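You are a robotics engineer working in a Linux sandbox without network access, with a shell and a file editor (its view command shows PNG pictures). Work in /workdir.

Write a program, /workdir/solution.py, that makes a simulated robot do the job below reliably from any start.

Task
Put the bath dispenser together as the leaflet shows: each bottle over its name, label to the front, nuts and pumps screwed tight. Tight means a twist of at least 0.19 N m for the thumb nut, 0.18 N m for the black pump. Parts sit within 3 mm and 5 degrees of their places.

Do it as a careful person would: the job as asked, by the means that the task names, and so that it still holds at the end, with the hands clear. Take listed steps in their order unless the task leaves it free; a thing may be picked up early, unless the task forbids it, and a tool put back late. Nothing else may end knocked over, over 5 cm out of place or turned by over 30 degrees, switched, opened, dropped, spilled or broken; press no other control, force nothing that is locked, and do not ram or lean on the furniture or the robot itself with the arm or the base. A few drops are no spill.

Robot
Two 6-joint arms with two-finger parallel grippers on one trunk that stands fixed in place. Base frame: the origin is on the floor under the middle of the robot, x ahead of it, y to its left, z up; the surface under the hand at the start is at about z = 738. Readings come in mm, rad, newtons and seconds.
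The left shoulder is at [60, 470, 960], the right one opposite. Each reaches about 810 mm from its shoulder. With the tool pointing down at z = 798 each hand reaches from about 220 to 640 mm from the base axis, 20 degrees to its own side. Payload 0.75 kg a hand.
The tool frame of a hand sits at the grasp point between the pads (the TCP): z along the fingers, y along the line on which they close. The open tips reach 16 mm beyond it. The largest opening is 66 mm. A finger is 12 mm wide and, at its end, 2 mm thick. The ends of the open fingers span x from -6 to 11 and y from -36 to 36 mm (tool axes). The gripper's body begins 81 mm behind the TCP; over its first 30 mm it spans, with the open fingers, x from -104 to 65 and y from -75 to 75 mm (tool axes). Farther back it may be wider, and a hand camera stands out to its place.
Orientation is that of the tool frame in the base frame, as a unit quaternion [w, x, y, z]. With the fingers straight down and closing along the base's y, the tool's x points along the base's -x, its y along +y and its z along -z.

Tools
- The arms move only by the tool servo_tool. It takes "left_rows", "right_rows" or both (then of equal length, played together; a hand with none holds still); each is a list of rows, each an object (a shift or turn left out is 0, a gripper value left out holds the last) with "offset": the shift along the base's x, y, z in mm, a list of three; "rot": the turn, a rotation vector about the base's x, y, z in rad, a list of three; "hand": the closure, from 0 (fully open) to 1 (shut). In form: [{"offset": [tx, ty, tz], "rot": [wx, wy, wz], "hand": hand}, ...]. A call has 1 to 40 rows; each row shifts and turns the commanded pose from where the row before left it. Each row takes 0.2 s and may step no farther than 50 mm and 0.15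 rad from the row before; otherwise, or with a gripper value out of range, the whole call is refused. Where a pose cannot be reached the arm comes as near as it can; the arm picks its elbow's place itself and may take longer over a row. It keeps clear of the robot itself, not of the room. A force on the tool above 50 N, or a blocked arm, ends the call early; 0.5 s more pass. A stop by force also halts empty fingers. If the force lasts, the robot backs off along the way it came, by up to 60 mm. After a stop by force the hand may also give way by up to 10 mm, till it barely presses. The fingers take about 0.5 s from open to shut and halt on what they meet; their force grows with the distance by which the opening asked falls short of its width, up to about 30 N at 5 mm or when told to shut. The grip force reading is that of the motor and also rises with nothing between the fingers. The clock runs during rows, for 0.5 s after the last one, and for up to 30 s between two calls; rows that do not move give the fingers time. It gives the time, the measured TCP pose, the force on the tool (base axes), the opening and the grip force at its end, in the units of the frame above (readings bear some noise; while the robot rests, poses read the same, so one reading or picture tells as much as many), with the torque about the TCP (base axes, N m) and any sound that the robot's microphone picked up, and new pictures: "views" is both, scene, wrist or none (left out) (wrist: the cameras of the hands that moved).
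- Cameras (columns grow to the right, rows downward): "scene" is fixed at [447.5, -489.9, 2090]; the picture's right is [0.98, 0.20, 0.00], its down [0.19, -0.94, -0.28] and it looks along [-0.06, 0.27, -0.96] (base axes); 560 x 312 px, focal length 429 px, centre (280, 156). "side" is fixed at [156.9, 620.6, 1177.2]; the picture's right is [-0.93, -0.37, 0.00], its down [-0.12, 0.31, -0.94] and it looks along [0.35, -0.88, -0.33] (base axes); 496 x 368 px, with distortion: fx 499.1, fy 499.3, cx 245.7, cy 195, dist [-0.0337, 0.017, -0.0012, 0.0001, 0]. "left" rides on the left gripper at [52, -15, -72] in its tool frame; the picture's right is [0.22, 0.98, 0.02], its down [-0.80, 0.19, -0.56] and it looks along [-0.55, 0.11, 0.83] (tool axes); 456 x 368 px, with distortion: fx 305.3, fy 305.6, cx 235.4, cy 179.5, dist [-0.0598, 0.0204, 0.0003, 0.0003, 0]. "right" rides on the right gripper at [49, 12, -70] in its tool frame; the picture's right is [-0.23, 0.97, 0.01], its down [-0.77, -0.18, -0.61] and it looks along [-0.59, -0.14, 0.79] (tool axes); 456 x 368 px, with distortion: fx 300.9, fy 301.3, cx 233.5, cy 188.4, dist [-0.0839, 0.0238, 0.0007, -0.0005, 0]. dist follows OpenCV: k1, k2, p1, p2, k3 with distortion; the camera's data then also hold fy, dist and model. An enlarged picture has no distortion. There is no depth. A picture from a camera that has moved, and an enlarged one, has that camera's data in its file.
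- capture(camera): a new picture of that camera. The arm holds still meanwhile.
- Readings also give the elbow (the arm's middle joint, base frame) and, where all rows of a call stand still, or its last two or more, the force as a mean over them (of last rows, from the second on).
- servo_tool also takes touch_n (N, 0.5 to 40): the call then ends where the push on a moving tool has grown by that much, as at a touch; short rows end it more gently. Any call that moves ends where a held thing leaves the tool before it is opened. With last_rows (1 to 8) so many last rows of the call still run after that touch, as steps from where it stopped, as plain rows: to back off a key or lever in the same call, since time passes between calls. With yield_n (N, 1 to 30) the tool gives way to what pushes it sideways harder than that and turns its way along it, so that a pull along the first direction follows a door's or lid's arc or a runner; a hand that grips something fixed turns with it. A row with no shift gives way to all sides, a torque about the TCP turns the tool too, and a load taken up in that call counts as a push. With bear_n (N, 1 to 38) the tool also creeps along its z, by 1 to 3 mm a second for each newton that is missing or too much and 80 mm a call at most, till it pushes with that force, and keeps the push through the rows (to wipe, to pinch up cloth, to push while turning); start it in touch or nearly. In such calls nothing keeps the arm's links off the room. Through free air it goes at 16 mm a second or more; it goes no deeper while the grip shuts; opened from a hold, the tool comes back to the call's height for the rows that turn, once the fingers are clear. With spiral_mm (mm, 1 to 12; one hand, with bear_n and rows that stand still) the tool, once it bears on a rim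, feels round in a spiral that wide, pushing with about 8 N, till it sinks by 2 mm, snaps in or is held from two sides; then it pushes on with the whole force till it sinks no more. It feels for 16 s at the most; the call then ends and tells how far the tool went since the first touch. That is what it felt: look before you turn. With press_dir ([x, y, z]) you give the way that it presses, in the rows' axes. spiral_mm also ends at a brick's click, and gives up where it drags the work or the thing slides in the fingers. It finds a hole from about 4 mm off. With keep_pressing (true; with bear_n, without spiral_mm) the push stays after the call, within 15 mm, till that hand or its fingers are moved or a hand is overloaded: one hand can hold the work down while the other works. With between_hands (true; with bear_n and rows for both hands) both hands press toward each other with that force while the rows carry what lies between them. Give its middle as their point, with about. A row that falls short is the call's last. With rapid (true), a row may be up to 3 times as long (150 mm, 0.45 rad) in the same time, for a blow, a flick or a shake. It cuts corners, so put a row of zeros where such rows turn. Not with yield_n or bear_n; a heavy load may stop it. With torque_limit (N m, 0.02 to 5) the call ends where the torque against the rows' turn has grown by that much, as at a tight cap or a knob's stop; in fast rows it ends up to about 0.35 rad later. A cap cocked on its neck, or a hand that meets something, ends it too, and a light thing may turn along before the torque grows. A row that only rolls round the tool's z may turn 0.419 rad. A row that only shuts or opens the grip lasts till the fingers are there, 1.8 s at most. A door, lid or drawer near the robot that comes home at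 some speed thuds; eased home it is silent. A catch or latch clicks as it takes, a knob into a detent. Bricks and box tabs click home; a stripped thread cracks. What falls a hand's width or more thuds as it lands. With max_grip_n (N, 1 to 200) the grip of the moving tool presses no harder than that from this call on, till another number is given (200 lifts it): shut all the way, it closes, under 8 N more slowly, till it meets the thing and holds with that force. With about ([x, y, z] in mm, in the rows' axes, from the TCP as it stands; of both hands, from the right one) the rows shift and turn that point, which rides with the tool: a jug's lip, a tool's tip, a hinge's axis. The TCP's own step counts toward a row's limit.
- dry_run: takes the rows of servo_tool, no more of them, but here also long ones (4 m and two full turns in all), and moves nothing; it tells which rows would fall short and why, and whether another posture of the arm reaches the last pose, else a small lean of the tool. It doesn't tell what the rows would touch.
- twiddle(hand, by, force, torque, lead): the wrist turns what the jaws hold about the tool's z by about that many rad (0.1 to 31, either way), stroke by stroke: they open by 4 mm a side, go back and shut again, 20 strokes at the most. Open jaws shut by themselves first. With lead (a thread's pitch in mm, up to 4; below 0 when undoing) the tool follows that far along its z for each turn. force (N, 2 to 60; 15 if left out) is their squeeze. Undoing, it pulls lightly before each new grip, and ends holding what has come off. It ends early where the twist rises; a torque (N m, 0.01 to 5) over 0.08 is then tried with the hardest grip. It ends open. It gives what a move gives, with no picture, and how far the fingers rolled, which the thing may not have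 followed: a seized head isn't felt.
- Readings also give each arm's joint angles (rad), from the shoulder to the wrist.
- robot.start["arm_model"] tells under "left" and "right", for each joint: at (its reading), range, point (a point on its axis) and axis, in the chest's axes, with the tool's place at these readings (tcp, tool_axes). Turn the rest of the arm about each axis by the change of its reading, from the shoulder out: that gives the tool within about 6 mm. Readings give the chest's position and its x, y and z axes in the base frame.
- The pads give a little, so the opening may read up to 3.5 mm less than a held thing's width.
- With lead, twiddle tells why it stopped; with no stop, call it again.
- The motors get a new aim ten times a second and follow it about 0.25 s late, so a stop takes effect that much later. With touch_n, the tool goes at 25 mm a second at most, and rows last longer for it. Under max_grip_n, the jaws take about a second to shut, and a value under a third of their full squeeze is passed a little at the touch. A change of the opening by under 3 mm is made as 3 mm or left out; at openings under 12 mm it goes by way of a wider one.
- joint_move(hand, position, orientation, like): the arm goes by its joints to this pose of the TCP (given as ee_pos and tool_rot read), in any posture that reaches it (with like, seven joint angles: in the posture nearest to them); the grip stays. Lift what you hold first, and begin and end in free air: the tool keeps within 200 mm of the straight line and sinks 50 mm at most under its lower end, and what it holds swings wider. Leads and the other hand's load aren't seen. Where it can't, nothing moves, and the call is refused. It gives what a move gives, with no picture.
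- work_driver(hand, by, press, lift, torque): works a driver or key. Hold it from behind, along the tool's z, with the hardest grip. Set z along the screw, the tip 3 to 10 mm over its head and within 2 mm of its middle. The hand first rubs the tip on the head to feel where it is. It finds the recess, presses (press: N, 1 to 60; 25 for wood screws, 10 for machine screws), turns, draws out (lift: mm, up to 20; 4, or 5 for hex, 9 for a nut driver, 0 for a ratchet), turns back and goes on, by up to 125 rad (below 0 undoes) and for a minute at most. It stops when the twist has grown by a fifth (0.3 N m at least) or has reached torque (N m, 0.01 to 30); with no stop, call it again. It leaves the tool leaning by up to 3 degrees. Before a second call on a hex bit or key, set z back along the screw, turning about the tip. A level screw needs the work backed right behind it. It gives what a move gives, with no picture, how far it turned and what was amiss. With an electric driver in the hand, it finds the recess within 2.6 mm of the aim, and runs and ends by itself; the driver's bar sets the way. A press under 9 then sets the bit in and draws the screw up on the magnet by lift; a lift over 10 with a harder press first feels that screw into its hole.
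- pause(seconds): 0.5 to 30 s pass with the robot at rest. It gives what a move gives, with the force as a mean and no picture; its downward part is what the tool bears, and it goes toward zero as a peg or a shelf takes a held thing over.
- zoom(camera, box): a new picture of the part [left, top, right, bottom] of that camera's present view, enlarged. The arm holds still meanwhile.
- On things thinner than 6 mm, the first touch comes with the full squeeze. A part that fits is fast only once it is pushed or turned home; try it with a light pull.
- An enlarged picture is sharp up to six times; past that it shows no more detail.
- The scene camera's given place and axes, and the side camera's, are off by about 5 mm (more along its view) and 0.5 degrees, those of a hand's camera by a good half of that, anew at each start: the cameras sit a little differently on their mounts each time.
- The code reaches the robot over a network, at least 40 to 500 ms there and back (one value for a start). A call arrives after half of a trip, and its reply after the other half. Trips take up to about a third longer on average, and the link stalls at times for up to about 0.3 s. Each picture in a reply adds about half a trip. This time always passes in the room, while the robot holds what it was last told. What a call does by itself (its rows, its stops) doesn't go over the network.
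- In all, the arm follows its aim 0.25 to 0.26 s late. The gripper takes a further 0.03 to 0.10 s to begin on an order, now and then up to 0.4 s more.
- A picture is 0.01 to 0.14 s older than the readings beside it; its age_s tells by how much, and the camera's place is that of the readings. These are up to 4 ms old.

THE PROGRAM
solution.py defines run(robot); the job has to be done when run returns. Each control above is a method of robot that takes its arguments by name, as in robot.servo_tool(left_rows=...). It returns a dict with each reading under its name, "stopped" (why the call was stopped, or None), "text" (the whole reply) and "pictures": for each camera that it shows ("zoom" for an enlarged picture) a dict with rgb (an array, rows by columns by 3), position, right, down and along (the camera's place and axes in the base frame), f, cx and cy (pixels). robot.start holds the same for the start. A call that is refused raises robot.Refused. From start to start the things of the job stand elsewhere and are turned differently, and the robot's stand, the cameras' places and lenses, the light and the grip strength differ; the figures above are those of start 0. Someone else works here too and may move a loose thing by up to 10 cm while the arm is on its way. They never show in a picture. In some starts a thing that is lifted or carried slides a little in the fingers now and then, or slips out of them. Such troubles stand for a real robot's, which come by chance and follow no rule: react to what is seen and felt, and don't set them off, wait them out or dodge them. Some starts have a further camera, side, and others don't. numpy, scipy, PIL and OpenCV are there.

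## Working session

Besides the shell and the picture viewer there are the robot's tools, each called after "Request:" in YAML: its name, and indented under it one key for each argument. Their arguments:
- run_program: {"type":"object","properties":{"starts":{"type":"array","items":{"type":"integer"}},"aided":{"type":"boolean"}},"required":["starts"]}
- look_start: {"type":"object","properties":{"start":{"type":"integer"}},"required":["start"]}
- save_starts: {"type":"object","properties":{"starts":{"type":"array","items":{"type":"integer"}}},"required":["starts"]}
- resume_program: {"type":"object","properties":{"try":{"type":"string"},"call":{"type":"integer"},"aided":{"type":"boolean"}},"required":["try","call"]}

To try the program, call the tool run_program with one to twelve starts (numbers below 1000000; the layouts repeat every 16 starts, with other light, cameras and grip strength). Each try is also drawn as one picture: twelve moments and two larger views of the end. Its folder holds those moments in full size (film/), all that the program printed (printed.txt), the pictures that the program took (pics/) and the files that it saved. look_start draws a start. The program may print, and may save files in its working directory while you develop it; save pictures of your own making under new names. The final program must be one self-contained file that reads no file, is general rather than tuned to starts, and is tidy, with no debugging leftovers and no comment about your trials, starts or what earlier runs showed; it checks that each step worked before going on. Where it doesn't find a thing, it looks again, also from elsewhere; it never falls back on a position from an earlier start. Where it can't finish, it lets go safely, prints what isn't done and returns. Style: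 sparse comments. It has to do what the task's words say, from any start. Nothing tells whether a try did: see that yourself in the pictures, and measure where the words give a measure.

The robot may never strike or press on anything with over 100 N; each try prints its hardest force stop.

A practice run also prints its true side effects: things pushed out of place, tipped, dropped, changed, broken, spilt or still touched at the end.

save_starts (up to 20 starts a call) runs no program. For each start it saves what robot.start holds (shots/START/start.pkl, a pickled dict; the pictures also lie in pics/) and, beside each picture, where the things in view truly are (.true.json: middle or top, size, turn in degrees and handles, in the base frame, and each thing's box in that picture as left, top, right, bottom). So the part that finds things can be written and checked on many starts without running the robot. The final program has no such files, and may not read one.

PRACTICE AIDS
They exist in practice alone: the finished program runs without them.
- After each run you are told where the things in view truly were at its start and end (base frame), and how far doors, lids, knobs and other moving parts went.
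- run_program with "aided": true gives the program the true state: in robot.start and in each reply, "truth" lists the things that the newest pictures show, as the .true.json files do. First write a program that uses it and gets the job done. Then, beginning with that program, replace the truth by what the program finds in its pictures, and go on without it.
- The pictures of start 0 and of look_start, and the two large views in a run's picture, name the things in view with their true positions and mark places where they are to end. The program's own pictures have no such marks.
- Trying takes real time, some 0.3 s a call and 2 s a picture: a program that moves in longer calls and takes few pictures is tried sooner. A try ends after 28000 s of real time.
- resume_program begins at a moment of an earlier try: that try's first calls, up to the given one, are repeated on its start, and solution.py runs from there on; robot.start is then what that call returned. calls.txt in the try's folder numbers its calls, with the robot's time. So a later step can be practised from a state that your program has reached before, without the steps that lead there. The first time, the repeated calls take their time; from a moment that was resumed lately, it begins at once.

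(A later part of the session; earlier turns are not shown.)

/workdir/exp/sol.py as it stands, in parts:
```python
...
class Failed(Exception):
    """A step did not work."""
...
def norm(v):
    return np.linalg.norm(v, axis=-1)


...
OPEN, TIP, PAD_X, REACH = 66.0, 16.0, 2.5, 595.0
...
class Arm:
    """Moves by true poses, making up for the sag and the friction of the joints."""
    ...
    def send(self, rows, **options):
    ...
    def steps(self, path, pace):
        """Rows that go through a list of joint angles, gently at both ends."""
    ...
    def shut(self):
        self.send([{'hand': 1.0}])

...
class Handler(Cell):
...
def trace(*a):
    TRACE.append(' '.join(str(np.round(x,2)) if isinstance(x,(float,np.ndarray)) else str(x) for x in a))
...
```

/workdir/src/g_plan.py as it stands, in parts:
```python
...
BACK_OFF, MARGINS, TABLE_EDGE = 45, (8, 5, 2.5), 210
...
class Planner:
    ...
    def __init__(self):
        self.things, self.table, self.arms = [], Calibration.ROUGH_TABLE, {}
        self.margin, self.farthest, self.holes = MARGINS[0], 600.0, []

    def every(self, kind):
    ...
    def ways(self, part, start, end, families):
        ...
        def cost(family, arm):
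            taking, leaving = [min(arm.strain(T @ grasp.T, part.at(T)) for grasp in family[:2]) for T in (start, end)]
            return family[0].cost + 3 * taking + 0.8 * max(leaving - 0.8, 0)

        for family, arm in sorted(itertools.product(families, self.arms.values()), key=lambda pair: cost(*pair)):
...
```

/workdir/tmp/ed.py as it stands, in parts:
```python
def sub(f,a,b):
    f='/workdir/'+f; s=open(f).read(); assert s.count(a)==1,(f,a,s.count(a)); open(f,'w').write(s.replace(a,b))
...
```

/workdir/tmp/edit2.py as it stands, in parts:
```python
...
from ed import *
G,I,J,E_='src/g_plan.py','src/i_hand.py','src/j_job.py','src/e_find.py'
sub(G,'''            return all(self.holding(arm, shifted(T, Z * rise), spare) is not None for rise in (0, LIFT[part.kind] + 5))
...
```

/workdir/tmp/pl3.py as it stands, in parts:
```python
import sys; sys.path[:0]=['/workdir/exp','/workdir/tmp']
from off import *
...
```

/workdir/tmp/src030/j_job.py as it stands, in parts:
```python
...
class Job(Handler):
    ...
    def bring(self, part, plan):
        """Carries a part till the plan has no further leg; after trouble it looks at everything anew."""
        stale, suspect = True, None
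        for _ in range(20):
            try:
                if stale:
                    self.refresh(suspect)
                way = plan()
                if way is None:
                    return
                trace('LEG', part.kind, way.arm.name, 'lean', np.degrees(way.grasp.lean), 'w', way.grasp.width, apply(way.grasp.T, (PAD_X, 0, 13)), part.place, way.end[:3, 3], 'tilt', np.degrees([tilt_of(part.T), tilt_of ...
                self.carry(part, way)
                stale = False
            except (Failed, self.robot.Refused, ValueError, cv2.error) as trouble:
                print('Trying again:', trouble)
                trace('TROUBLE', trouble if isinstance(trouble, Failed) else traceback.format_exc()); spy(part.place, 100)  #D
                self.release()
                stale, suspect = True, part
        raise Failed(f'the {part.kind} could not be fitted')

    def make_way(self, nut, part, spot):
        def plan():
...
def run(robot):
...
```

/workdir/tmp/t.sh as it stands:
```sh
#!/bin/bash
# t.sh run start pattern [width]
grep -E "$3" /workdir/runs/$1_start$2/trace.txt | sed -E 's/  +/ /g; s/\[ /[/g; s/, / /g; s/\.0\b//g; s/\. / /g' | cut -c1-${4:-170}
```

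```bash
cd /workdir && tmp/t.sh 030 1017 'locate stand|LEG|SCREWED|stroke' 150 | awk '{ if ($3=="locate") { v=$0; sub(/.*\[/,"",v); sub(/\].*/,"",v); split(v,a," "); if (a[1]^2+a[2]^2>1 || a[6]^2>0.2) print } else print }' | tail -70 | cut -c1-130
```

```text
499 753 stroke nut left 91 of 90 0 False tw -0.04 w 24.8 z 131.09 
507 766 stroke nut left 90 of 90 0 False tw -0.06 w 24.8 z 130.96 
515 779 stroke nut left 90 of 90 0 False tw -0.05 w 24.8 z 130.85 
524 796 stroke nut left 90 of 90 0 False tw 0.02 w 24.8 z 130.56 
531 808 stroke nut left 90 of 90 0 False tw -0.05 w 24.8 z 130.23 
539 823 stroke nut left 90 of 90 0 False tw -0.07 w 24.8 z 129.99 
547 837 stroke nut left 90 of 90 0 False tw -0.07 w 24.8 z 129.79 
555 851 stroke nut left 90 of 90 0 False tw -0.04 w 24.8 z 129.57 
562 864 stroke nut left 90 of 90 0 False tw -0.18 w 24.8 z 129.29 
571 878 stroke nut left 91 of 90 0 False tw -0.09 w 24.8 z 129.3 
579 892 stroke nut left 90 of 90 0 False tw -0.04 w 24.8 z 128.8 
586 907 stroke nut left 90 of 90 0 False tw -0.08 w 24.8 z 128.37 
599 926 stroke nut left 90 of 90 0 False tw -0.16 w 24.8 z 128.36 
607 939 stroke nut left 90 of 90 0 False tw -0.11 w 24.8 z 127.99 
613 943 locate stand 0.69 [0.2 1.9 -0 -0 -0 -0.7]
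617 953 stroke nut left 90 of 90 0 False tw -0.05 w 24.8 z 127.76 
625 968 stroke nut left 91 of 90 0 False tw -0.24 w 24.8 z 127.55 
632 980 stroke nut left 90 of 90 0 False tw -0.06 w 24.8 z 127.28 
646 1000 stroke nut left 90 of 90 0 False tw -0.04 w 24.8 z 126.94 
653 1013 stroke nut left 90 of 90 0 False tw -0.16 w 24.8 z 126.78 
665 1032 stroke nut left 90 of 90 0 False tw -0.06 w 24.8 z 126.46 
675 1049 stroke nut left 90 of 90 0 False tw -0.06 w 24.8 z 126.26 
683 1060 stroke nut left 58 of 90 0 True tw -0.54 w 25.1 z 126.14 
691 1066 locate stand 0.72 [-0.2 1.1 -0 -0 -0 -0.4]
711 1079 stroke nut left 37 of 40 1 False tw 0.34 w 25.1 z 125.88 15 33 28 15 12 -5 -6 -5 -12 17 34
713 1082 SCREWED nut 1 6.28 [-122.27 -0.19 125.78]
723 1087 LEG nut right lean 15 w 26.59 [0 0 8.53] [454.14 -323.67 744.69] [490.34 -261.47 884.26] tilt [0 0.] margin 8
760 1141 stroke nut right 215 of 215 0 False tw -0.01 w 24.8 z 131.89 
767 1161 stroke nut right 215 of 215 0 False tw 0.04 w 25.7 z 131.16 
774 1178 stroke nut right 215 of 215 0 False tw 0.02 w 26.4 z 130.8 
782 1195 stroke nut right 215 of 215 0 False tw 0 w 26.4 z 129.95 
790 1217 stroke nut right 215 of 215 0 False tw 0.03 w 24.8 z 129.51 
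798 1235 stroke nut right 215 of 215 0 False tw 0.08 w 25.7 z 128.77 
805 1252 stroke nut right 215 of 215 0 False tw 0.09 w 26.7 z 128.23 
814 1273 stroke nut right 215 of 215 0 False tw 0.07 w 26.4 z 127.73 
821 1291 stroke nut right 215 of 215 0 False tw 0.08 w 24.8 z 127.09 
829 1309 stroke nut right 215 of 215 0 False tw 0.08 w 25.7 z 126.65 
836 1321 stroke nut right 63 of 215 0 True tw -0.21 w 26.7 z 125.88 
849 1331 stroke nut right 5 of 40 1 False tw 0.43 w 24.8 z 125.79 18 24 43
851 1334 SCREWED nut 1 6.16 [122.24 0.07 125.78]
861 1338 LEG pump right lean 25 w 34.03 [0 0 9.57] [427.16 -480.6 856.43] [510.82 -55.68 890.71] tilt [0 0.] margin 8
906 1403 locate stand 0.72 [-0.8 1.4 0 -0 0 -0.4]
911 1420 stroke pump right 70 of 70 0 False tw 0.04 w 32.2 z 137.52 
923 1451 stroke pump left 50 of 50 0 False tw -0 w 33.2 z 136.9 
936 1486 stroke pump right 90 of 90 0 False tw 0.03 w 32.2 z 136.69 
948 1516 stroke pump left 50 of 50 0 False tw -0.13 w 33.2 z 135.8 
961 1553 stroke pump right 110 of 110 0 False tw 0.02 w 32.2 z 135.43 
970 1575 stroke pump right 55 of 55 0 False tw 0.03 w 32.5 z 134.35 
981 1605 stroke pump left 50 of 50 0 False tw -0.09 w 33.2 z 134 
993 1643 stroke pump right 106 of 105 0 False tw 0.02 w 31.9 z 133.51 
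1003 1668 stroke pump right 67 of 130 0 True tw -0.02 w 32.5 z 132.65 
1010 1673 locate stand 0.46 [-4 0.3 -0 0 -0 -0.1]
1014 1677 locate stand 0.73 [2.5 -5.8 -0 0 0 -4.4]
1020 1682 stroke pump right 4 of 25 1 False tw 0.34 w 32.5 z 132.11 -6 4 14 23 34
1022 1684 SCREWED pump 1 1.81 [-73.19 -1.23 132.09]
1032 1690 LEG pump right lean 10 w 34.03 [0 0 9.55] [501.09 -448.45 856.43] [499.19 -129.53 890.75] tilt [0 0.] margin 8
1082 1760 locate stand 0.74 [-1.7 3.7 0 -0 -0 -0.2]
1087 1778 stroke pump right 95 of 95 0 False tw 0.09 w 32.5 z 137.42 
1098 1820 stroke pump right 171 of 170 0 False tw 0.07 w 32.2 z 136.57 
1109 1863 stroke pump right 170 of 170 0 False tw 0.11 w 32.5 z 135.07 
1123 1909 stroke pump right 170 of 170 0 False tw 0.1 w 32.9 z 133.85 
1133 1930 stroke pump right 19 of 170 0 True tw -0.08 w 32.5 z 132.25 
1154 1947 stroke pump right 4 of 25 1 False tw 0.49 w 32.2 z 131.92 8 23 13 23 32 49
1156 1950 SCREWED pump 1 1.75 [-0.44 -0.25 131.89]
1166 1955 LEG pump right lean 0 w 34.03 [0 0 9.38] [574.38 -416.38 856.43] [488.89 -203.77 890.87] tilt [0 0.] margin 8
1218 2044 stroke pump right 215 of 215 0 False tw 0.12 w 32.5 z 137.27 
1233 2087 stroke pump right 215 of 215 0 False tw 0.03 w 32.5 z 135.27 
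1244 2129 stroke pump right 194 of 215 0 True tw -0.02 w 32.5 z 133.7 
1272 2148 stroke pump right 12 of 25 1 False tw 0.51 w 31.9 z 132.13 3 9 29 24 20 24 32 30 22 18 51
1274 2151 SCREWED pump 1 1.77 [72.44 -0.72 132.04]
```

```bash
cd /workdir && cat > /tmp/e5.py <<'EOF'
import sys; sys.path[:0]=['/workdir/tmp']
from ed import *
sub('src/g_plan.py', "        self.margin, self.farthest, self.holes = MARGINS[0], 600.0, []\n", "        self.margin, self.farthest, self.holes, self.mishaps = MARGINS[0], 600.0, [], []\n")
sub('src/g_plan.py', "            return family[0].cost + 3 * taking + 0.8 * max(leaving - 0.8, 0)\n",
 "            failures = sum(way.arm is arm and np.allclose(way.family[0].T, family[0].T) for way in filter(None, self.mishaps))\n"
 "            return family[0].cost + 3 * taking + 0.8 * max(leaving - 0.8, 0) + 0.1 * failures ** 3\n")
sub('src/j_job.py', '''        stale, suspect = True, None
        for _ in range(20):
            try:
''', '''        stale, suspect, self.mishaps = True, None, []
        for _ in range(20):
            way = None
            try:
''')
sub('src/j_job.py', '''                self.release()
                stale, suspect = True, part
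''', '''                self.release()
                stale, suspect, self.mishaps = True, part, self.mishaps + [way]
                if self.mishaps[-5:] == [None] * 5:
                    break
''')
EOF
python3 /tmp/e5.py && cat > exp/e12.py <<'EOF'
# fault injection: drop the plate up to 3 times at random moments of its real route; stop after the plate
RNG=None; LEFT=[3]; AT=[None]
_take=Handler.take
def take(self,arm,grasp,part):
    _take(self,arm,grasp,part)
    AT[0]=None
    if part.kind=='plate' and grasp.lift and LEFT[0] and RNG.uniform()<(.4 if grasp.in_hole else .85): AT[0]=RNG.uniform(-.15,1)
Handler.take=take
_go=Arm.go
def go(self,path,pace):
    if self.held is None or AT[0] is None or (AT[0]>0 and pace<.5): return _go(self,path,pace)
    f=AT[0] if AT[0]>0 else 1; AT[0]=None; LEFT[0]-=1; part=self.held; w=self.width
    rows=self.steps(path,pace); i=min(int(f*len(rows)),len(rows)-1); rows[i]['hand']=max(1-(w+7)/OPEN,0); self.send(rows[:i] or [{}]) if i>37 else 0
    self.send(rows[i if i>37 else 0:i+2]); trace('DROP',f,part.place-Z*self.cell.table); self.held=None
    self.send([{},{}]); self.held=part; self.width=w; self.shut()
    return _go(self,path[np.argmin(norm(path-self.q)):],pace)
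Arm.go=go
_install=Job.install
def install(self,part,spot):
    _install(self,part,spot)
    if part.kind=='plate': raise Failed('PLATE OK')
Job.install=install
_release=Job.release
def release(self):
    _release(self)
    if (len(self.mishaps)==7 or self.mishaps[-2:]==[None]*2) and not hasattr(self,'gave'): self.gave=1; raise SystemError('GIVEUP')
Job.release=release
def main(robot,run=run):
    global RNG
    RNG=np.random.default_rng(int(abs(robot.start['pictures']['scene']['position'][0])*100)); run(robot)
EOF
python3 build.py - && ONLY=x tmp/par.sh tmp/plan.py 2>&1 | cut -c1-120; ./dev.sh exp/e12.py
```

```text
0 pl:R10@35 2s
1 pl:R35@26S0.1 1s
2 pl:R40@110hS0.4R15@25 6s
3 pl:R30@34 2s
4 pl:L25@127D47L35@36S0.3 9s
5 pl:R5@105hR0@0 9s
6 pl:R40@105hsL20@0 5s
7 pl:L35@108hS0.1R25@15 10s
8 pl:R10@26 1s
9 pl:R25@27 2s
10 pl:L30@116hS0.2R20@0 6s
11 pl:R5@109hsR20@0 6s
12 nu:R20 pl:R0@33 9s
13 pl:R-15@0S0.1R-5@0 8s
14 nu:R10 pl:R20@24R0@0 14s
15 pl:L15@114D48sL25@33 9s
```

Request:
run_program:
  starts: [128,129,130,131,132,133,136,138,141,143]
  aided: true

```text
start 128: the program ran to its end; ended at 881 s after 525 calls; force stops 0; side effects: none; picture: runs/031_start128/film.png
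truly, at the start (base frame, mm): shampoo bottle middle [562.0, 59.0, 803.0], turned -111.0 degrees; conditioner bottle middle [339.0, -11.0, 803.0], turned -92.0 degrees; body wash bottle middle [427.0, 109.0, 803.0], turned -106.0 degrees; locking plate middle [595.0, -132.0, 752.0], turned -105.0 degrees; thumb nut middle [319.0, -216.0, 746.0], turned -80.0 degrees; thumb nut middle [577.0, -348.0, 746.0], turned -93.0 degrees; black pump middle [368.0, -433.0, 818.0], turned 4.0 degrees; black pump middle [441.0, -428.0, 818.0], turned 4.0 degrees; black pump middle [515.0, -423.0, 818.0], turned 4.0 degrees; slate dispenser stand middle [468.0, -154.0, 805.0], turned -96.0 degrees; pump block middle [441.0, -420.0, 789.0], turned -86.0 degrees; plate rest middle [590.0, -133.0, 744.0], turned -92.0 degrees
truly, at the end (base frame, mm): shampoo bottle middle [474.0, -85.0, 817.0], turned -96.0 degrees; conditioner bottle middle [467.0, -155.0, 817.0], turned -96.0 degrees; body wash bottle middle [460.0, -225.0, 817.0], turned -96.0 degrees; locking plate middle [468.0, -154.0, 858.0], turned -96.0 degrees; thumb nut middle [319.0, -216.0, 746.0], turned -80.0 degrees; thumb nut middle [577.0, -348.0, 746.0], turned -93.0 degrees; black pump middle [368.0, -433.0, 818.0], turned 4.0 degrees; black pump middle [441.0, -428.0, 818.0], turned 4.0 degrees; black pump middle [515.0, -423.0, 818.0], turned 4.0 degrees
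Trying again: the plate slipped out of the fingers
Trying again: the plate slipped out of the fingers
Trying again: the plate slipped out of the fingers
Not done: PLATE OK. Still to be fitted: nut, nut, pump, pump, pump
real 2034

start 129: the program ran to its end; ended at 1163 s after 631 calls; force stops 0; side effects: none; picture: runs/031_start129/film.png
truly, at the start (base frame, mm): shampoo bottle middle [636.0, 143.0, 808.0], turned -92.0 degrees; conditioner bottle middle [545.0, 273.0, 808.0], turned -67.0 degrees; body wash bottle middle [379.0, 121.0, 808.0], turned -179.0 degrees; locking plate middle [596.0, -80.0, 754.0], turned -97.0 degrees; thumb nut middle [358.0, -300.0, 748.0], turned -58.0 degrees; thumb nut middle [492.0, -284.0, 748.0], turned -99.0 degrees; black pump middle [443.0, -405.0, 824.0], turned 8.0 degrees; black pump middle [519.0, -395.0, 824.0], turned 8.0 degrees; black pump middle [595.0, -384.0, 824.0], turned 8.0 degrees; slate dispenser stand middle [478.0, -83.0, 810.0], turned -107.0 degrees; plate rest middle [591.0, -81.0, 746.0], turned -111.0 degrees; pump block middle [518.0, -387.0, 794.0], turned -82.0 degrees; leaflet middle [749.0, -93.0, 863.0], turned -100.0 degrees
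truly, at the end (base frame, mm): shampoo bottle middle [500.0, -14.0, 822.0], turned -109.0 degrees; conditioner bottle middle [476.0, -85.0, 822.0], turned -108.0 degrees; body wash bottle middle [454.0, -155.0, 822.0], turned -108.0 degrees; locking plate middle [476.0, -85.0, 865.0], turned -107.0 degrees; thumb nut middle [358.0, -300.0, 748.0], turned -58.0 degrees; thumb nut middle [492.0, -284.0, 748.0], turned -99.0 degrees; black pump middle [443.0, -405.0, 824.0], turned 8.0 degrees; black pump middle [519.0, -395.0, 824.0], turned 8.0 degrees; black pump middle [595.0, -384.0, 824.0], turned 8.0 degrees
Trying again: the bottle slid through the fingers
Trying again: the plate slipped out of the fingers
Trying again: the plate slipped out of the fingers
Trying again: the plate slipped out of the fingers
Trying again: the plate slipped out of the fingers
Not done: PLATE OK. Still to be fitted: nut, nut, pump, pump, pump
real 2467

start 130: the program ran to its end; ended at 974 s after 531 calls; force stops 0; side effects: none; picture: runs/031_start130/film.png
truly, at the start (base frame, mm): shampoo bottle middle [498.0, 332.0, 807.0], turned 118.0 degrees; conditioner bottle middle [418.0, 191.0, 807.0], turned 36.0 degrees; body wash bottle middle [577.0, 183.0, 807.0], turned 47.0 degrees; locking plate middle [668.0, -75.0, 755.0], turned -79.0 degrees; thumb nut middle [417.0, -189.0, 749.0], turned -62.0 degrees; thumb nut middle [483.0, -221.0, 749.0], turned -88.0 degrees; black pump middle [434.0, -308.0, 823.0], turned -11.0 degrees; black pump middle [507.0, -323.0, 823.0], turned -11.0 degrees; black pump middle [580.0, -337.0, 823.0], turned -11.0 degrees; pump block middle [509.0, -315.0, 793.0], turned -101.0 degrees; slate dispenser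 stand middle [498.0, 0.0, 809.0], turned -113.0 degrees; plate rest middle [673.0, -77.0, 747.0], turned -73.0 degrees
truly, at the end (base frame, mm): shampoo bottle middle [526.0, 66.0, 821.0], turned -113.0 degrees; conditioner bottle middle [497.0, 1.0, 821.0], turned -113.0 degrees; body wash bottle middle [469.0, -66.0, 821.0], turned -113.0 degrees; locking plate middle [497.0, 0.0, 863.0], turned -113.0 degrees; thumb nut middle [417.0, -189.0, 749.0], turned -62.0 degrees; thumb nut middle [483.0, -221.0, 749.0], turned -88.0 degrees; black pump middle [434.0, -308.0, 823.0], turned -11.0 degrees; black pump middle [507.0, -323.0, 823.0], turned -11.0 degrees; black pump middle [580.0, -337.0, 823.0], turned -11.0 degrees
Trying again: the plate slipped out of the fingers
Trying again: the plate slipped out of the fingers
Trying again: the plate slipped out of the fingers
Not done: PLATE OK. Still to be fitted: nut, nut, pump, pump, pump
real 2307

start 131: the program ran to its end; ended at 1341 s after 543 calls; force stops 0; side effects: none; picture: runs/031_start131/film.png
truly, at the start (base frame, mm): shampoo bottle middle [352.0, 32.0, 814.0], turned -113.0 degrees; conditioner bottle middle [530.0, 339.0, 814.0], turned -124.0 degrees; body wash bottle middle [542.0, 212.0, 814.0], turned 120.0 degrees; locking plate middle [602.0, -56.0, 764.0], turned -107.0 degrees; thumb nut middle [340.0, -161.0, 757.0], turned -79.0 degrees; thumb nut middle [369.0, -211.0, 757.0], turned -56.0 degrees; black pump middle [394.0, -385.0, 829.0], turned 4.0 degrees; black pump middle [467.0, -380.0, 829.0], turned 4.0 degrees; black pump middle [540.0, -375.0, 829.0], turned 4.0 degrees; pump block middle [467.0, -373.0, 801.0], turned -86.0 degrees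; slate dispenser stand middle [481.0, -64.0, 816.0], turned -106.0 degrees
truly, at the end (base frame, mm): shampoo bottle middle [500.0, 3.0, 828.0], turned -106.0 degrees; conditioner bottle middle [480.0, -64.0, 828.0], turned -106.0 degrees; body wash bottle middle [461.0, -131.0, 828.0], turned -106.0 degrees; locking plate middle [480.0, -65.0, 869.0], turned -106.0 degrees; thumb nut middle [340.0, -161.0, 757.0], turned -79.0 degrees; thumb nut middle [369.0, -211.0, 757.0], turned -56.0 degrees; black pump middle [394.0, -385.0, 829.0], turned 4.0 degrees; black pump middle [467.0, -380.0, 829.0], turned 4.0 degrees; black pump middle [540.0, -375.0, 829.0], turned 4.0 degrees
Trying again: the plate slipped out of the fingers
Trying again: the plate slipped out of the fingers
Trying again: the plate slipped out of the fingers
Trying again: the plate slipped out of the fingers
Trying again: the plate slipped out of the fingers
Not done: PLATE OK. Still to be fitted: nut, nut, pump, pump, pump
real 2497

start 132: the program ran to its end; ended at 1329 s after 774 calls; force stops 0; side effects: none; picture: runs/031_start132/film.png
truly, at the start (base frame, mm): shampoo bottle middle [513.0, 313.0, 814.0], turned -68.0 degrees; conditioner bottle middle [568.0, 248.0, 814.0], turned -58.0 degrees; body wash bottle middle [400.0, 34.0, 814.0], turned 82.0 degrees; locking plate middle [613.0, 11.0, 761.0], turned -73.0 degrees; thumb nut middle [615.0, -174.0, 755.0], turned -25.0 degrees; thumb nut middle [526.0, -239.0, 755.0], turned -67.0 degrees; black pump middle [444.0, -362.0, 830.0], turned 4.0 degrees; black pump middle [522.0, -357.0, 830.0], turned 11.0 degrees; black pump middle [597.0, -351.0, 830.0], turned 4.0 degrees; slate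 dispenser stand middle [510.0, -36.0, 816.0], turned -82.0 degrees; plate rest middle [610.0, 16.0, 752.0], turned -76.0 degrees; pump block middle [520.0, -348.0, 800.0], turned -86.0 degrees
truly, at the end (base frame, mm): shampoo bottle middle [494.0, 40.0, 829.0], turned -80.0 degrees; conditioner bottle middle [507.0, -33.0, 829.0], turned -80.0 degrees; body wash bottle middle [520.0, -106.0, 829.0], turned -80.0 degrees; locking plate middle [506.0, -33.0, 872.0], turned 100.0 degrees; thumb nut middle [365.0, 3.0, 755.0], turned -43.0 degrees; thumb nut middle [526.0, -239.0, 755.0], turned -67.0 degrees; black pump middle [444.0, -362.0, 830.0], turned 4.0 degrees; black pump middle [522.0, -357.0, 830.0], turned 11.0 degrees; black pump middle [597.0, -351.0, 830.0], turned 4.0 degrees
Trying again: the plate slipped out of the fingers
Trying again: the plate slipped out of the fingers
Trying again: the plate slipped out of the fingers
Not done: PLATE OK. Still to be fitted: nut, nut, pump, pump, pump
real 2596

start 133: the program ran to its end; ended at 548 s after 360 calls; force stops 0; side effects: none; picture: runs/031_start133/film.png
truly, at the start (base frame, mm): shampoo bottle middle [597.0, 70.0, 809.0], turned -138.0 degrees; conditioner bottle middle [535.0, 178.0, 809.0], turned -102.0 degrees; body wash bottle middle [368.0, 116.0, 809.0], turned 87.0 degrees; locking plate middle [596.0, -119.0, 759.0], turned -88.0 degrees; thumb nut middle [370.0, -250.0, 753.0], turned -95.0 degrees; thumb nut middle [453.0, -302.0, 753.0], turned -137.0 degrees; black pump middle [338.0, -382.0, 823.0], turned -17.0 degrees; black pump middle [404.0, -407.0, 823.0], turned -21.0 degrees; black pump middle [471.0, -433.0, 823.0], turned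 -21.0 degrees; pump block middle [407.0, -400.0, 795.0], turned -111.0 degrees; slate dispenser stand middle [468.0, -108.0, 810.0], turned -82.0 degrees
truly, at the end (base frame, mm): shampoo bottle middle [457.0, -41.0, 822.0], turned -82.0 degrees; conditioner bottle middle [468.0, -108.0, 822.0], turned -82.0 degrees; body wash bottle middle [478.0, -176.0, 822.0], turned -82.0 degrees; locking plate middle [468.0, -108.0, 862.0], turned -81.0 degrees; thumb nut middle [370.0, -250.0, 753.0], turned -95.0 degrees; thumb nut middle [453.0, -302.0, 753.0], turned -137.0 degrees; black pump middle [338.0, -382.0, 823.0], turned -17.0 degrees; black pump middle [404.0, -407.0, 823.0], turned -21.0 degrees; black pump middle [471.0, -433.0, 823.0], turned -21.0 degrees
Trying again: the plate slipped out of the fingers
Not done: PLATE OK. Still to be fitted: nut, nut, pump, pump, pump
real 864

start 136: the program ran to its end; ended at 816 s after 517 calls; force stops 0; side effects: none; picture: runs/031_start136/film.png
truly, at the start (base frame, mm): shampoo bottle middle [501.0, 150.0, 814.0], turned -65.0 degrees; conditioner bottle middle [549.0, 39.0, 814.0], turned 107.0 degrees; body wash bottle middle [452.0, 66.0, 814.0], turned -106.0 degrees; locking plate middle [532.0, -263.0, 759.0], turned -119.0 degrees; thumb nut middle [342.0, -366.0, 753.0], turned -107.0 degrees; thumb nut middle [303.0, -322.0, 753.0], turned 103.0 degrees; black pump middle [280.0, -495.0, 830.0], turned 10.0 degrees; black pump middle [357.0, -482.0, 830.0], turned 10.0 degrees; black pump middle [433.0, -469.0, 830.0], turned 10.0 degrees; pump block middle [355.0, -474.0, 799.0], turned -80.0 degrees; plate rest middle [529.0, -265.0, 751.0], turned -115.0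 degrees; slate dispenser stand middle [426.0, -181.0, 815.0], turned -135.0 degrees
truly, at the end (base frame, mm): shampoo bottle middle [478.0, -128.0, 828.0], turned -134.0 degrees; conditioner bottle middle [425.0, -182.0, 828.0], turned -135.0 degrees; body wash bottle middle [373.0, -235.0, 828.0], turned -134.0 degrees; locking plate middle [426.0, -181.0, 872.0], turned -135.0 degrees; thumb nut middle [342.0, -366.0, 753.0], turned -107.0 degrees; thumb nut middle [303.0, -322.0, 753.0], turned 103.0 degrees; black pump middle [280.0, -495.0, 830.0], turned 10.0 degrees; black pump middle [357.0, -482.0, 830.0], turned 10.0 degrees; black pump middle [433.0, -469.0, 830.0], turned 10.0 degrees
Trying again: the plate slipped out of the fingers
Trying again: the plate slipped out of the fingers
Trying again: the plate did not stay as it was put
Not done: PLATE OK. Still to be fitted: nut, nut, pump, pump, pump
real 1871

start 138: the program ran to its end; ended at 900 s after 444 calls; force stops 0; side effects: none; picture: runs/031_start138/film.png
truly, at the start (base frame, mm): shampoo bottle middle [460.0, 174.0, 803.0], turned -77.0 degrees; conditioner bottle middle [568.0, 252.0, 803.0], turned -51.0 degrees; body wash bottle middle [353.0, 199.0, 803.0], turned -23.0 degrees; locking plate middle [616.0, 42.0, 748.0], turned -92.0 degrees; thumb nut middle [401.0, -204.0, 741.0], turned -92.0 degrees; thumb nut middle [642.0, -172.0, 741.0], turned -111.0 degrees; black pump middle [424.0, -391.0, 819.0], turned 26.0 degrees; black pump middle [496.0, -357.0, 819.0], turned 26.0 degrees; black pump middle [567.0, -322.0, 819.0], turned 26.0 degrees; pump block middle [492.0, -349.0, 788.0], turned -64.0 degrees; slate dispenser stand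 middle [482.0, -32.0, 804.0], turned -86.0 degrees
truly, at the end (base frame, mm): shampoo bottle middle [475.0, 44.0, 817.0], turned -86.0 degrees; conditioner bottle middle [480.0, -33.0, 817.0], turned -86.0 degrees; body wash bottle middle [485.0, -109.0, 817.0], turned -87.0 degrees; locking plate middle [692.0, -28.0, 735.0], turned -128.0 degrees; thumb nut middle [401.0, -204.0, 741.0], turned -92.0 degrees; thumb nut middle [642.0, -172.0, 741.0], turned -111.0 degrees; black pump middle [424.0, -391.0, 819.0], turned 26.0 degrees; black pump middle [496.0, -357.0, 819.0], turned 26.0 degrees; black pump middle [567.0, -322.0, 819.0], turned 26.0 degrees
Trying again: the plate is not where it was
Trying again: the plate slipped out of the fingers
Trying again: the plate is out of reach
Trying again: the plate is out of reach
Trying again: the plate is out of reach
Not done: GIVEUP. Still to be fitted: plate, nut, nut, pump, pump, pump
real 2359

start 141: the program ran to its end; ended at 908 s after 518 calls; force stops 1, the hardest at 50 N; side effects: none; picture: runs/031_start141/film.png
truly, at the start (base frame, mm): shampoo bottle middle [612.0, 149.0, 814.0], turned -108.0 degrees; conditioner bottle middle [503.0, 152.0, 814.0], turned -118.0 degrees; body wash bottle middle [358.0, 211.0, 814.0], turned -51.0 degrees; locking plate middle [587.0, -117.0, 760.0], turned 60.0 degrees; thumb nut middle [379.0, -166.0, 754.0], turned -179.0 degrees; thumb nut middle [467.0, -240.0, 754.0], turned -58.0 degrees; black pump middle [432.0, -358.0, 830.0], turned -17.0 degrees; black pump middle [506.0, -380.0, 830.0], turned -17.0 degrees; black pump middle [579.0, -402.0, 830.0], turned -17.0 degrees; pump block middle [508.0, -372.0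, 800.0], turned -107.0 degrees; slate dispenser stand middle [461.0, -50.0, 816.0], turned -89.0 degrees; plate rest middle [582.0, -116.0, 752.0], turned -92.0 degrees
truly, at the end (base frame, mm): shampoo bottle middle [458.0, 24.0, 828.0], turned -89.0 degrees; conditioner bottle middle [460.0, -51.0, 828.0], turned -88.0 degrees; body wash bottle middle [462.0, -124.0, 828.0], turned -88.0 degrees; locking plate middle [461.0, -49.0, 871.0], turned -88.0 degrees; thumb nut middle [379.0, -166.0, 754.0], turned -179.0 degrees; thumb nut middle [467.0, -240.0, 754.0], turned -58.0 degrees; black pump middle [432.0, -358.0, 830.0], turned -17.0 degrees; black pump middle [506.0, -380.0, 830.0], turned -17.0 degrees; black pump middle [579.0, -402.0, 830.0], turned -17.0 degrees
Trying again: the plate slipped out of the fingers
Trying again: the plate slipped out of the fingers
Trying again: the plate slipped out of the fingers
Not done: PLATE OK. Still to be fitted: nut, nut, pump, pump, pump
real 2145

start 143: the program ran to its end; ended at 892 s after 441 calls; force stops 0; side effects: none; picture: runs/031_start143/film.png
truly, at the start (base frame, mm): shampoo bottle middle [570.0, 239.0, 799.0], turned -65.0 degrees; conditioner bottle middle [512.0, 416.0, 799.0], turned 124.0 degrees; body wash bottle middle [375.0, 164.0, 799.0], turned 46.0 degrees; locking plate middle [608.0, 50.0, 752.0], turned 88.0 degrees; thumb nut middle [487.0, -242.0, 745.0], turned -69.0 degrees; thumb nut middle [454.0, -182.0, 745.0], turned -115.0 degrees; black pump middle [605.0, -297.0, 814.0], turned 39.0 degrees; black pump middle [660.0, -254.0, 814.0], turned 39.0 degrees; black pump middle [714.0, -210.0, 814.0], turned 39.0 degrees; slate dispenser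 stand middle [468.0, 7.0, 801.0], turned -96.0 degrees; plate rest middle [609.0, 52.0, 744.0], turned -108.0 degrees
truly, at the end (base frame, mm): shampoo bottle middle [474.0, 74.0, 812.0], turned -96.0 degrees; conditioner bottle middle [468.0, 7.0, 812.0], turned -95.0 degrees; body wash bottle middle [461.0, -60.0, 812.0], turned -96.0 degrees; locking plate middle [543.0, 10.0, 740.0], turned 79.0 degrees; thumb nut middle [487.0, -242.0, 745.0], turned -69.0 degrees; thumb nut middle [454.0, -182.0, 745.0], turned -115.0 degrees; black pump middle [605.0, -297.0, 814.0], turned 39.0 degrees; black pump middle [660.0, -254.0, 814.0], turned 39.0 degrees; black pump middle [714.0, -210.0, 814.0], turned 39.0 degrees
Trying again: the plate slipped out of the fingers
Trying again: the plate slipped out of the fingers
Trying again: the plate is out of reach
Trying again: the plate is out of reach
Trying again: the plate is out of reach
Not done: GIVEUP. Still to be fitted: plate, nut, nut, pump, pump, pump
real 2101
```

```bash
cd /workdir; for s in 138 143 131 136; do echo == $s; tmp/t.sh 031 $s 'LEG plate|TROUBLE in|DROP|REFUGE|REFOUND|TRUE|did not' 150 | head -24; done
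```

```text
== 138
306 427 LEG plate left lean 30 w 58.84 [116.63 -3.15 0.09] [614.27 45.95 747.31] [319.89 15.26 732.66] tilt [0 0.] margin 8
330 467 LEG plate right lean 20 w 46.23 [0 0 5.23] [321.47 11.06 732.51] [479.64 -28.62 859.47] tilt [0 0.] margin 8
356 541 REFOUND plate 0.67 3 [292.47 78.57 735.74] 0 0.04
356 541 TRUE ([294 76 735] 0 [733 738])
356 541 LEG plate right lean -15 w 46.23 [0 0 4.85] [292.36 78.83 732.62] [479.7 -29.05 859.49] tilt [0 0.] margin 8
374 608 DROP 0.95 [480.93 -25.75 173.9 ]
376 610 TROUBLE in carry the plate slipped out of the fingers
397 676 REFOUND plate 0.57 3 [691.11 -24.73 735.77] 0 0.01
397 676 TRUE ([692 -28 735] 0 [733 738])
415 764 REFOUND plate 0.63 3 [691.29 -24.84 734.78] 0.54 1.56
415 764 TRUE ([692 -28 735] 0 [733 738])
436 857 REFOUND plate 0.61 3 [691.24 -24.77 735.09] 0 0.69
436 857 TRUE ([692 -28 735] 0 [733 738])
== 143
266 372 LEG plate left lean 15 w 40.54 [114.26 0 2.48] [610.29 53.55 747.96] [601.91 100.82 747.96] tilt [0 0.] margin 8
288 413 LEG plate left lean 30 w 40.54 [33.17 0 0.74] [602.97 100.54 748.02] [470.18 9.02 849.28] tilt [0 0.] margin 8
302 432 DROP 0.72 [494.9 6.65 179.48]
304 434 TROUBLE in carry the plate slipped out of the fingers
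324 497 REFOUND plate 0.59 3 [666.78 -18.34 747.4 ] 3.29 0.41
324 497 TRUE ([665 -22 746] 3 [738 755])
324 497 LEG plate left lean 45 w 40.54 [-114.26 0 4.17] [667.05 -18.33 744.67] [626.76 68.71 748.84] tilt [3 3.] margin 8
343 550 LEG plate left lean 10 w 40.54 [-114.26 0 2.07] [630.35 64.69 748.83] [619.92 86.3 748.83] tilt [0 0.] margin 8
363 587 LEG plate left lean -25 w 40.54 [-33.17 0 0.44] [621.05 84.87 748.85] [470.33 8.96 849.27] tilt [0 0.] margin 8
377 609 DROP 0.51 [525.68 8.06 175.46]
379 611 TROUBLE in carry the plate slipped out of the fingers
399 674 REFOUND plate 0.62 3 [545.06 13.51 740.52] 0 0.22
399 674 TRUE ([543 10 740] 0 [738 742])
416 761 REFOUND plate 0.62 3 [545.01 13.3 740.61] 0 0.13
416 761 TRUE ([543 10 740] 0 [738 742])
436 852 REFOUND plate 0.61 3 [545.05 13.42 740.38] 0 0.36
436 852 TRUE ([543 10 740] 0 [738 742])
== 131
296 516 LEG plate right lean 30 w 42.65 [-34.89 0 0.5 ] [600.81 -59.73 763.56] [480.62 -65.74 867.56] tilt [0 0.] margin 8
308 543 TROUBLE in carry the plate slipped out of the fingers
328 612 REFOUND plate 0.46 3 [604.65 -59.69 765.61] 1.26 0
328 612 TRUE ([605 -56 764] 0 [762 767])
336 671 REFOUND plate 0.38 3 [626.91 6.64 765.17] 0 0
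336 671 TRUE ([605 -56 764] 0 [762 767])
344 729 REFOUND plate 0.56 3 [604.59 -60.01 765.5 ] 0 0
344 729 TRUE ([605 -56 764] 0 [762 767])
344 729 LEG plate right lean 30 w 42.65 [-34.89 0 0.5 ] [604.5 -59.76 762.62] [480.63 -65.76 867.58] tilt [0 0.] margin 8
361 786 DROP 0.27 [591.08 -59.83 111.61]
363 789 TROUBLE in carry the plate slipped out of the fingers
383 858 REFOUND plate 0.54 3 [599.61 -60.65 765.65] 0.53 0
383 858 TRUE ([600 -57 764] 0 [762 767])
383 858 LEG plate right lean 30 w 42.65 [25.2 0 0.5] [599.67 -60.89 762.77] [304.84 60.21 750.37] tilt [1 0.] margin 8
399 924 DROP 0.71 [394.06 37.95 126.66]
401 927 TROUBLE in carry the plate slipped out of the fingers
421 996 REFOUND plate 0.59 3 [398.41 29.3 753.25] 0 0
421 996 TRUE ([398 30 752] 0 [749 754])
421 996 LEG plate right lean 10 w 42.65 [15.51 0 4.39] [398.47 29.04 750.38] [480.56 -65.77 867.61] tilt [0 0.] margin 8
438 1059 DROP 1 [398.31 29.3 40.5 ]
440 1062 TROUBLE in carry the plate slipped out of the fingers
459 1124 REFOUND plate 0.61 3 [396.59 29.78 752.95] 0 0.3
459 1124 TRUE ([396 30 752] 0 [749 754])
459 1124 LEG plate right lean 10 w 42.65 [0 0 4.39] [396.65 29.52 750.07] [480.56 -65.77 867.63] tilt [0 0.] margin 8
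== 136
343 429 LEG plate right lean 0 w 45.41 [-37.15 0 -2.16] [539.42 -259.71 756.22] [433.8 -178.29 868.88] tilt [0 0.] margin 8
357 449 DROP 0 [538.68 -259.99 69.31]
359 451 TROUBLE in carry the plate slipped out of the fingers
381 502 REFOUND plate 0.58 3 [538.98 -259.6 758.09] 1.59 0
381 502 TRUE ([531 -263 759] 0 [757 762])
381 502 LEG plate right lean -10 w 45.41 [37.15 0 -1.25] [539.1 -259.92 755.03] [433.84 -178.28 868.91] tilt [2 0.] margin 8
397 552 DROP 0.55 [485.05 -216.19 177.2 ]
399 554 TROUBLE in carry the plate slipped out of the fingers
421 603 REFOUND plate 0.55 3 [512.55 -235.94 745.73] 1.01 2.39
421 603 TRUE ([504 -238 747] 180 [745 750])
421 603 LEG plate right lean -5 w 57.79 [-114.56 0.54 3.98] [512.62 -235.68 742.67] [410.1 15.26 744.08] tilt [1 0.] margin 8
433 646 DROP 1 [511.07 -235.88 34.01]
449 669 TROUBLE in carry the plate did not stay as it was put
449 669 TROUBLE the plate did not stay as it was put
472 731 REFOUND plate 0.63 3 [397.9 2.74 746.75] 0.67 0.71
472 731 TRUE ([391 1 747] 180 [745 750])
472 731 LEG plate right lean 0 w 45.41 [0 0 3.52] [397.94 3.04 743.69] [433.79 -178.26 868.97] tilt [1 0.] margin 8
```

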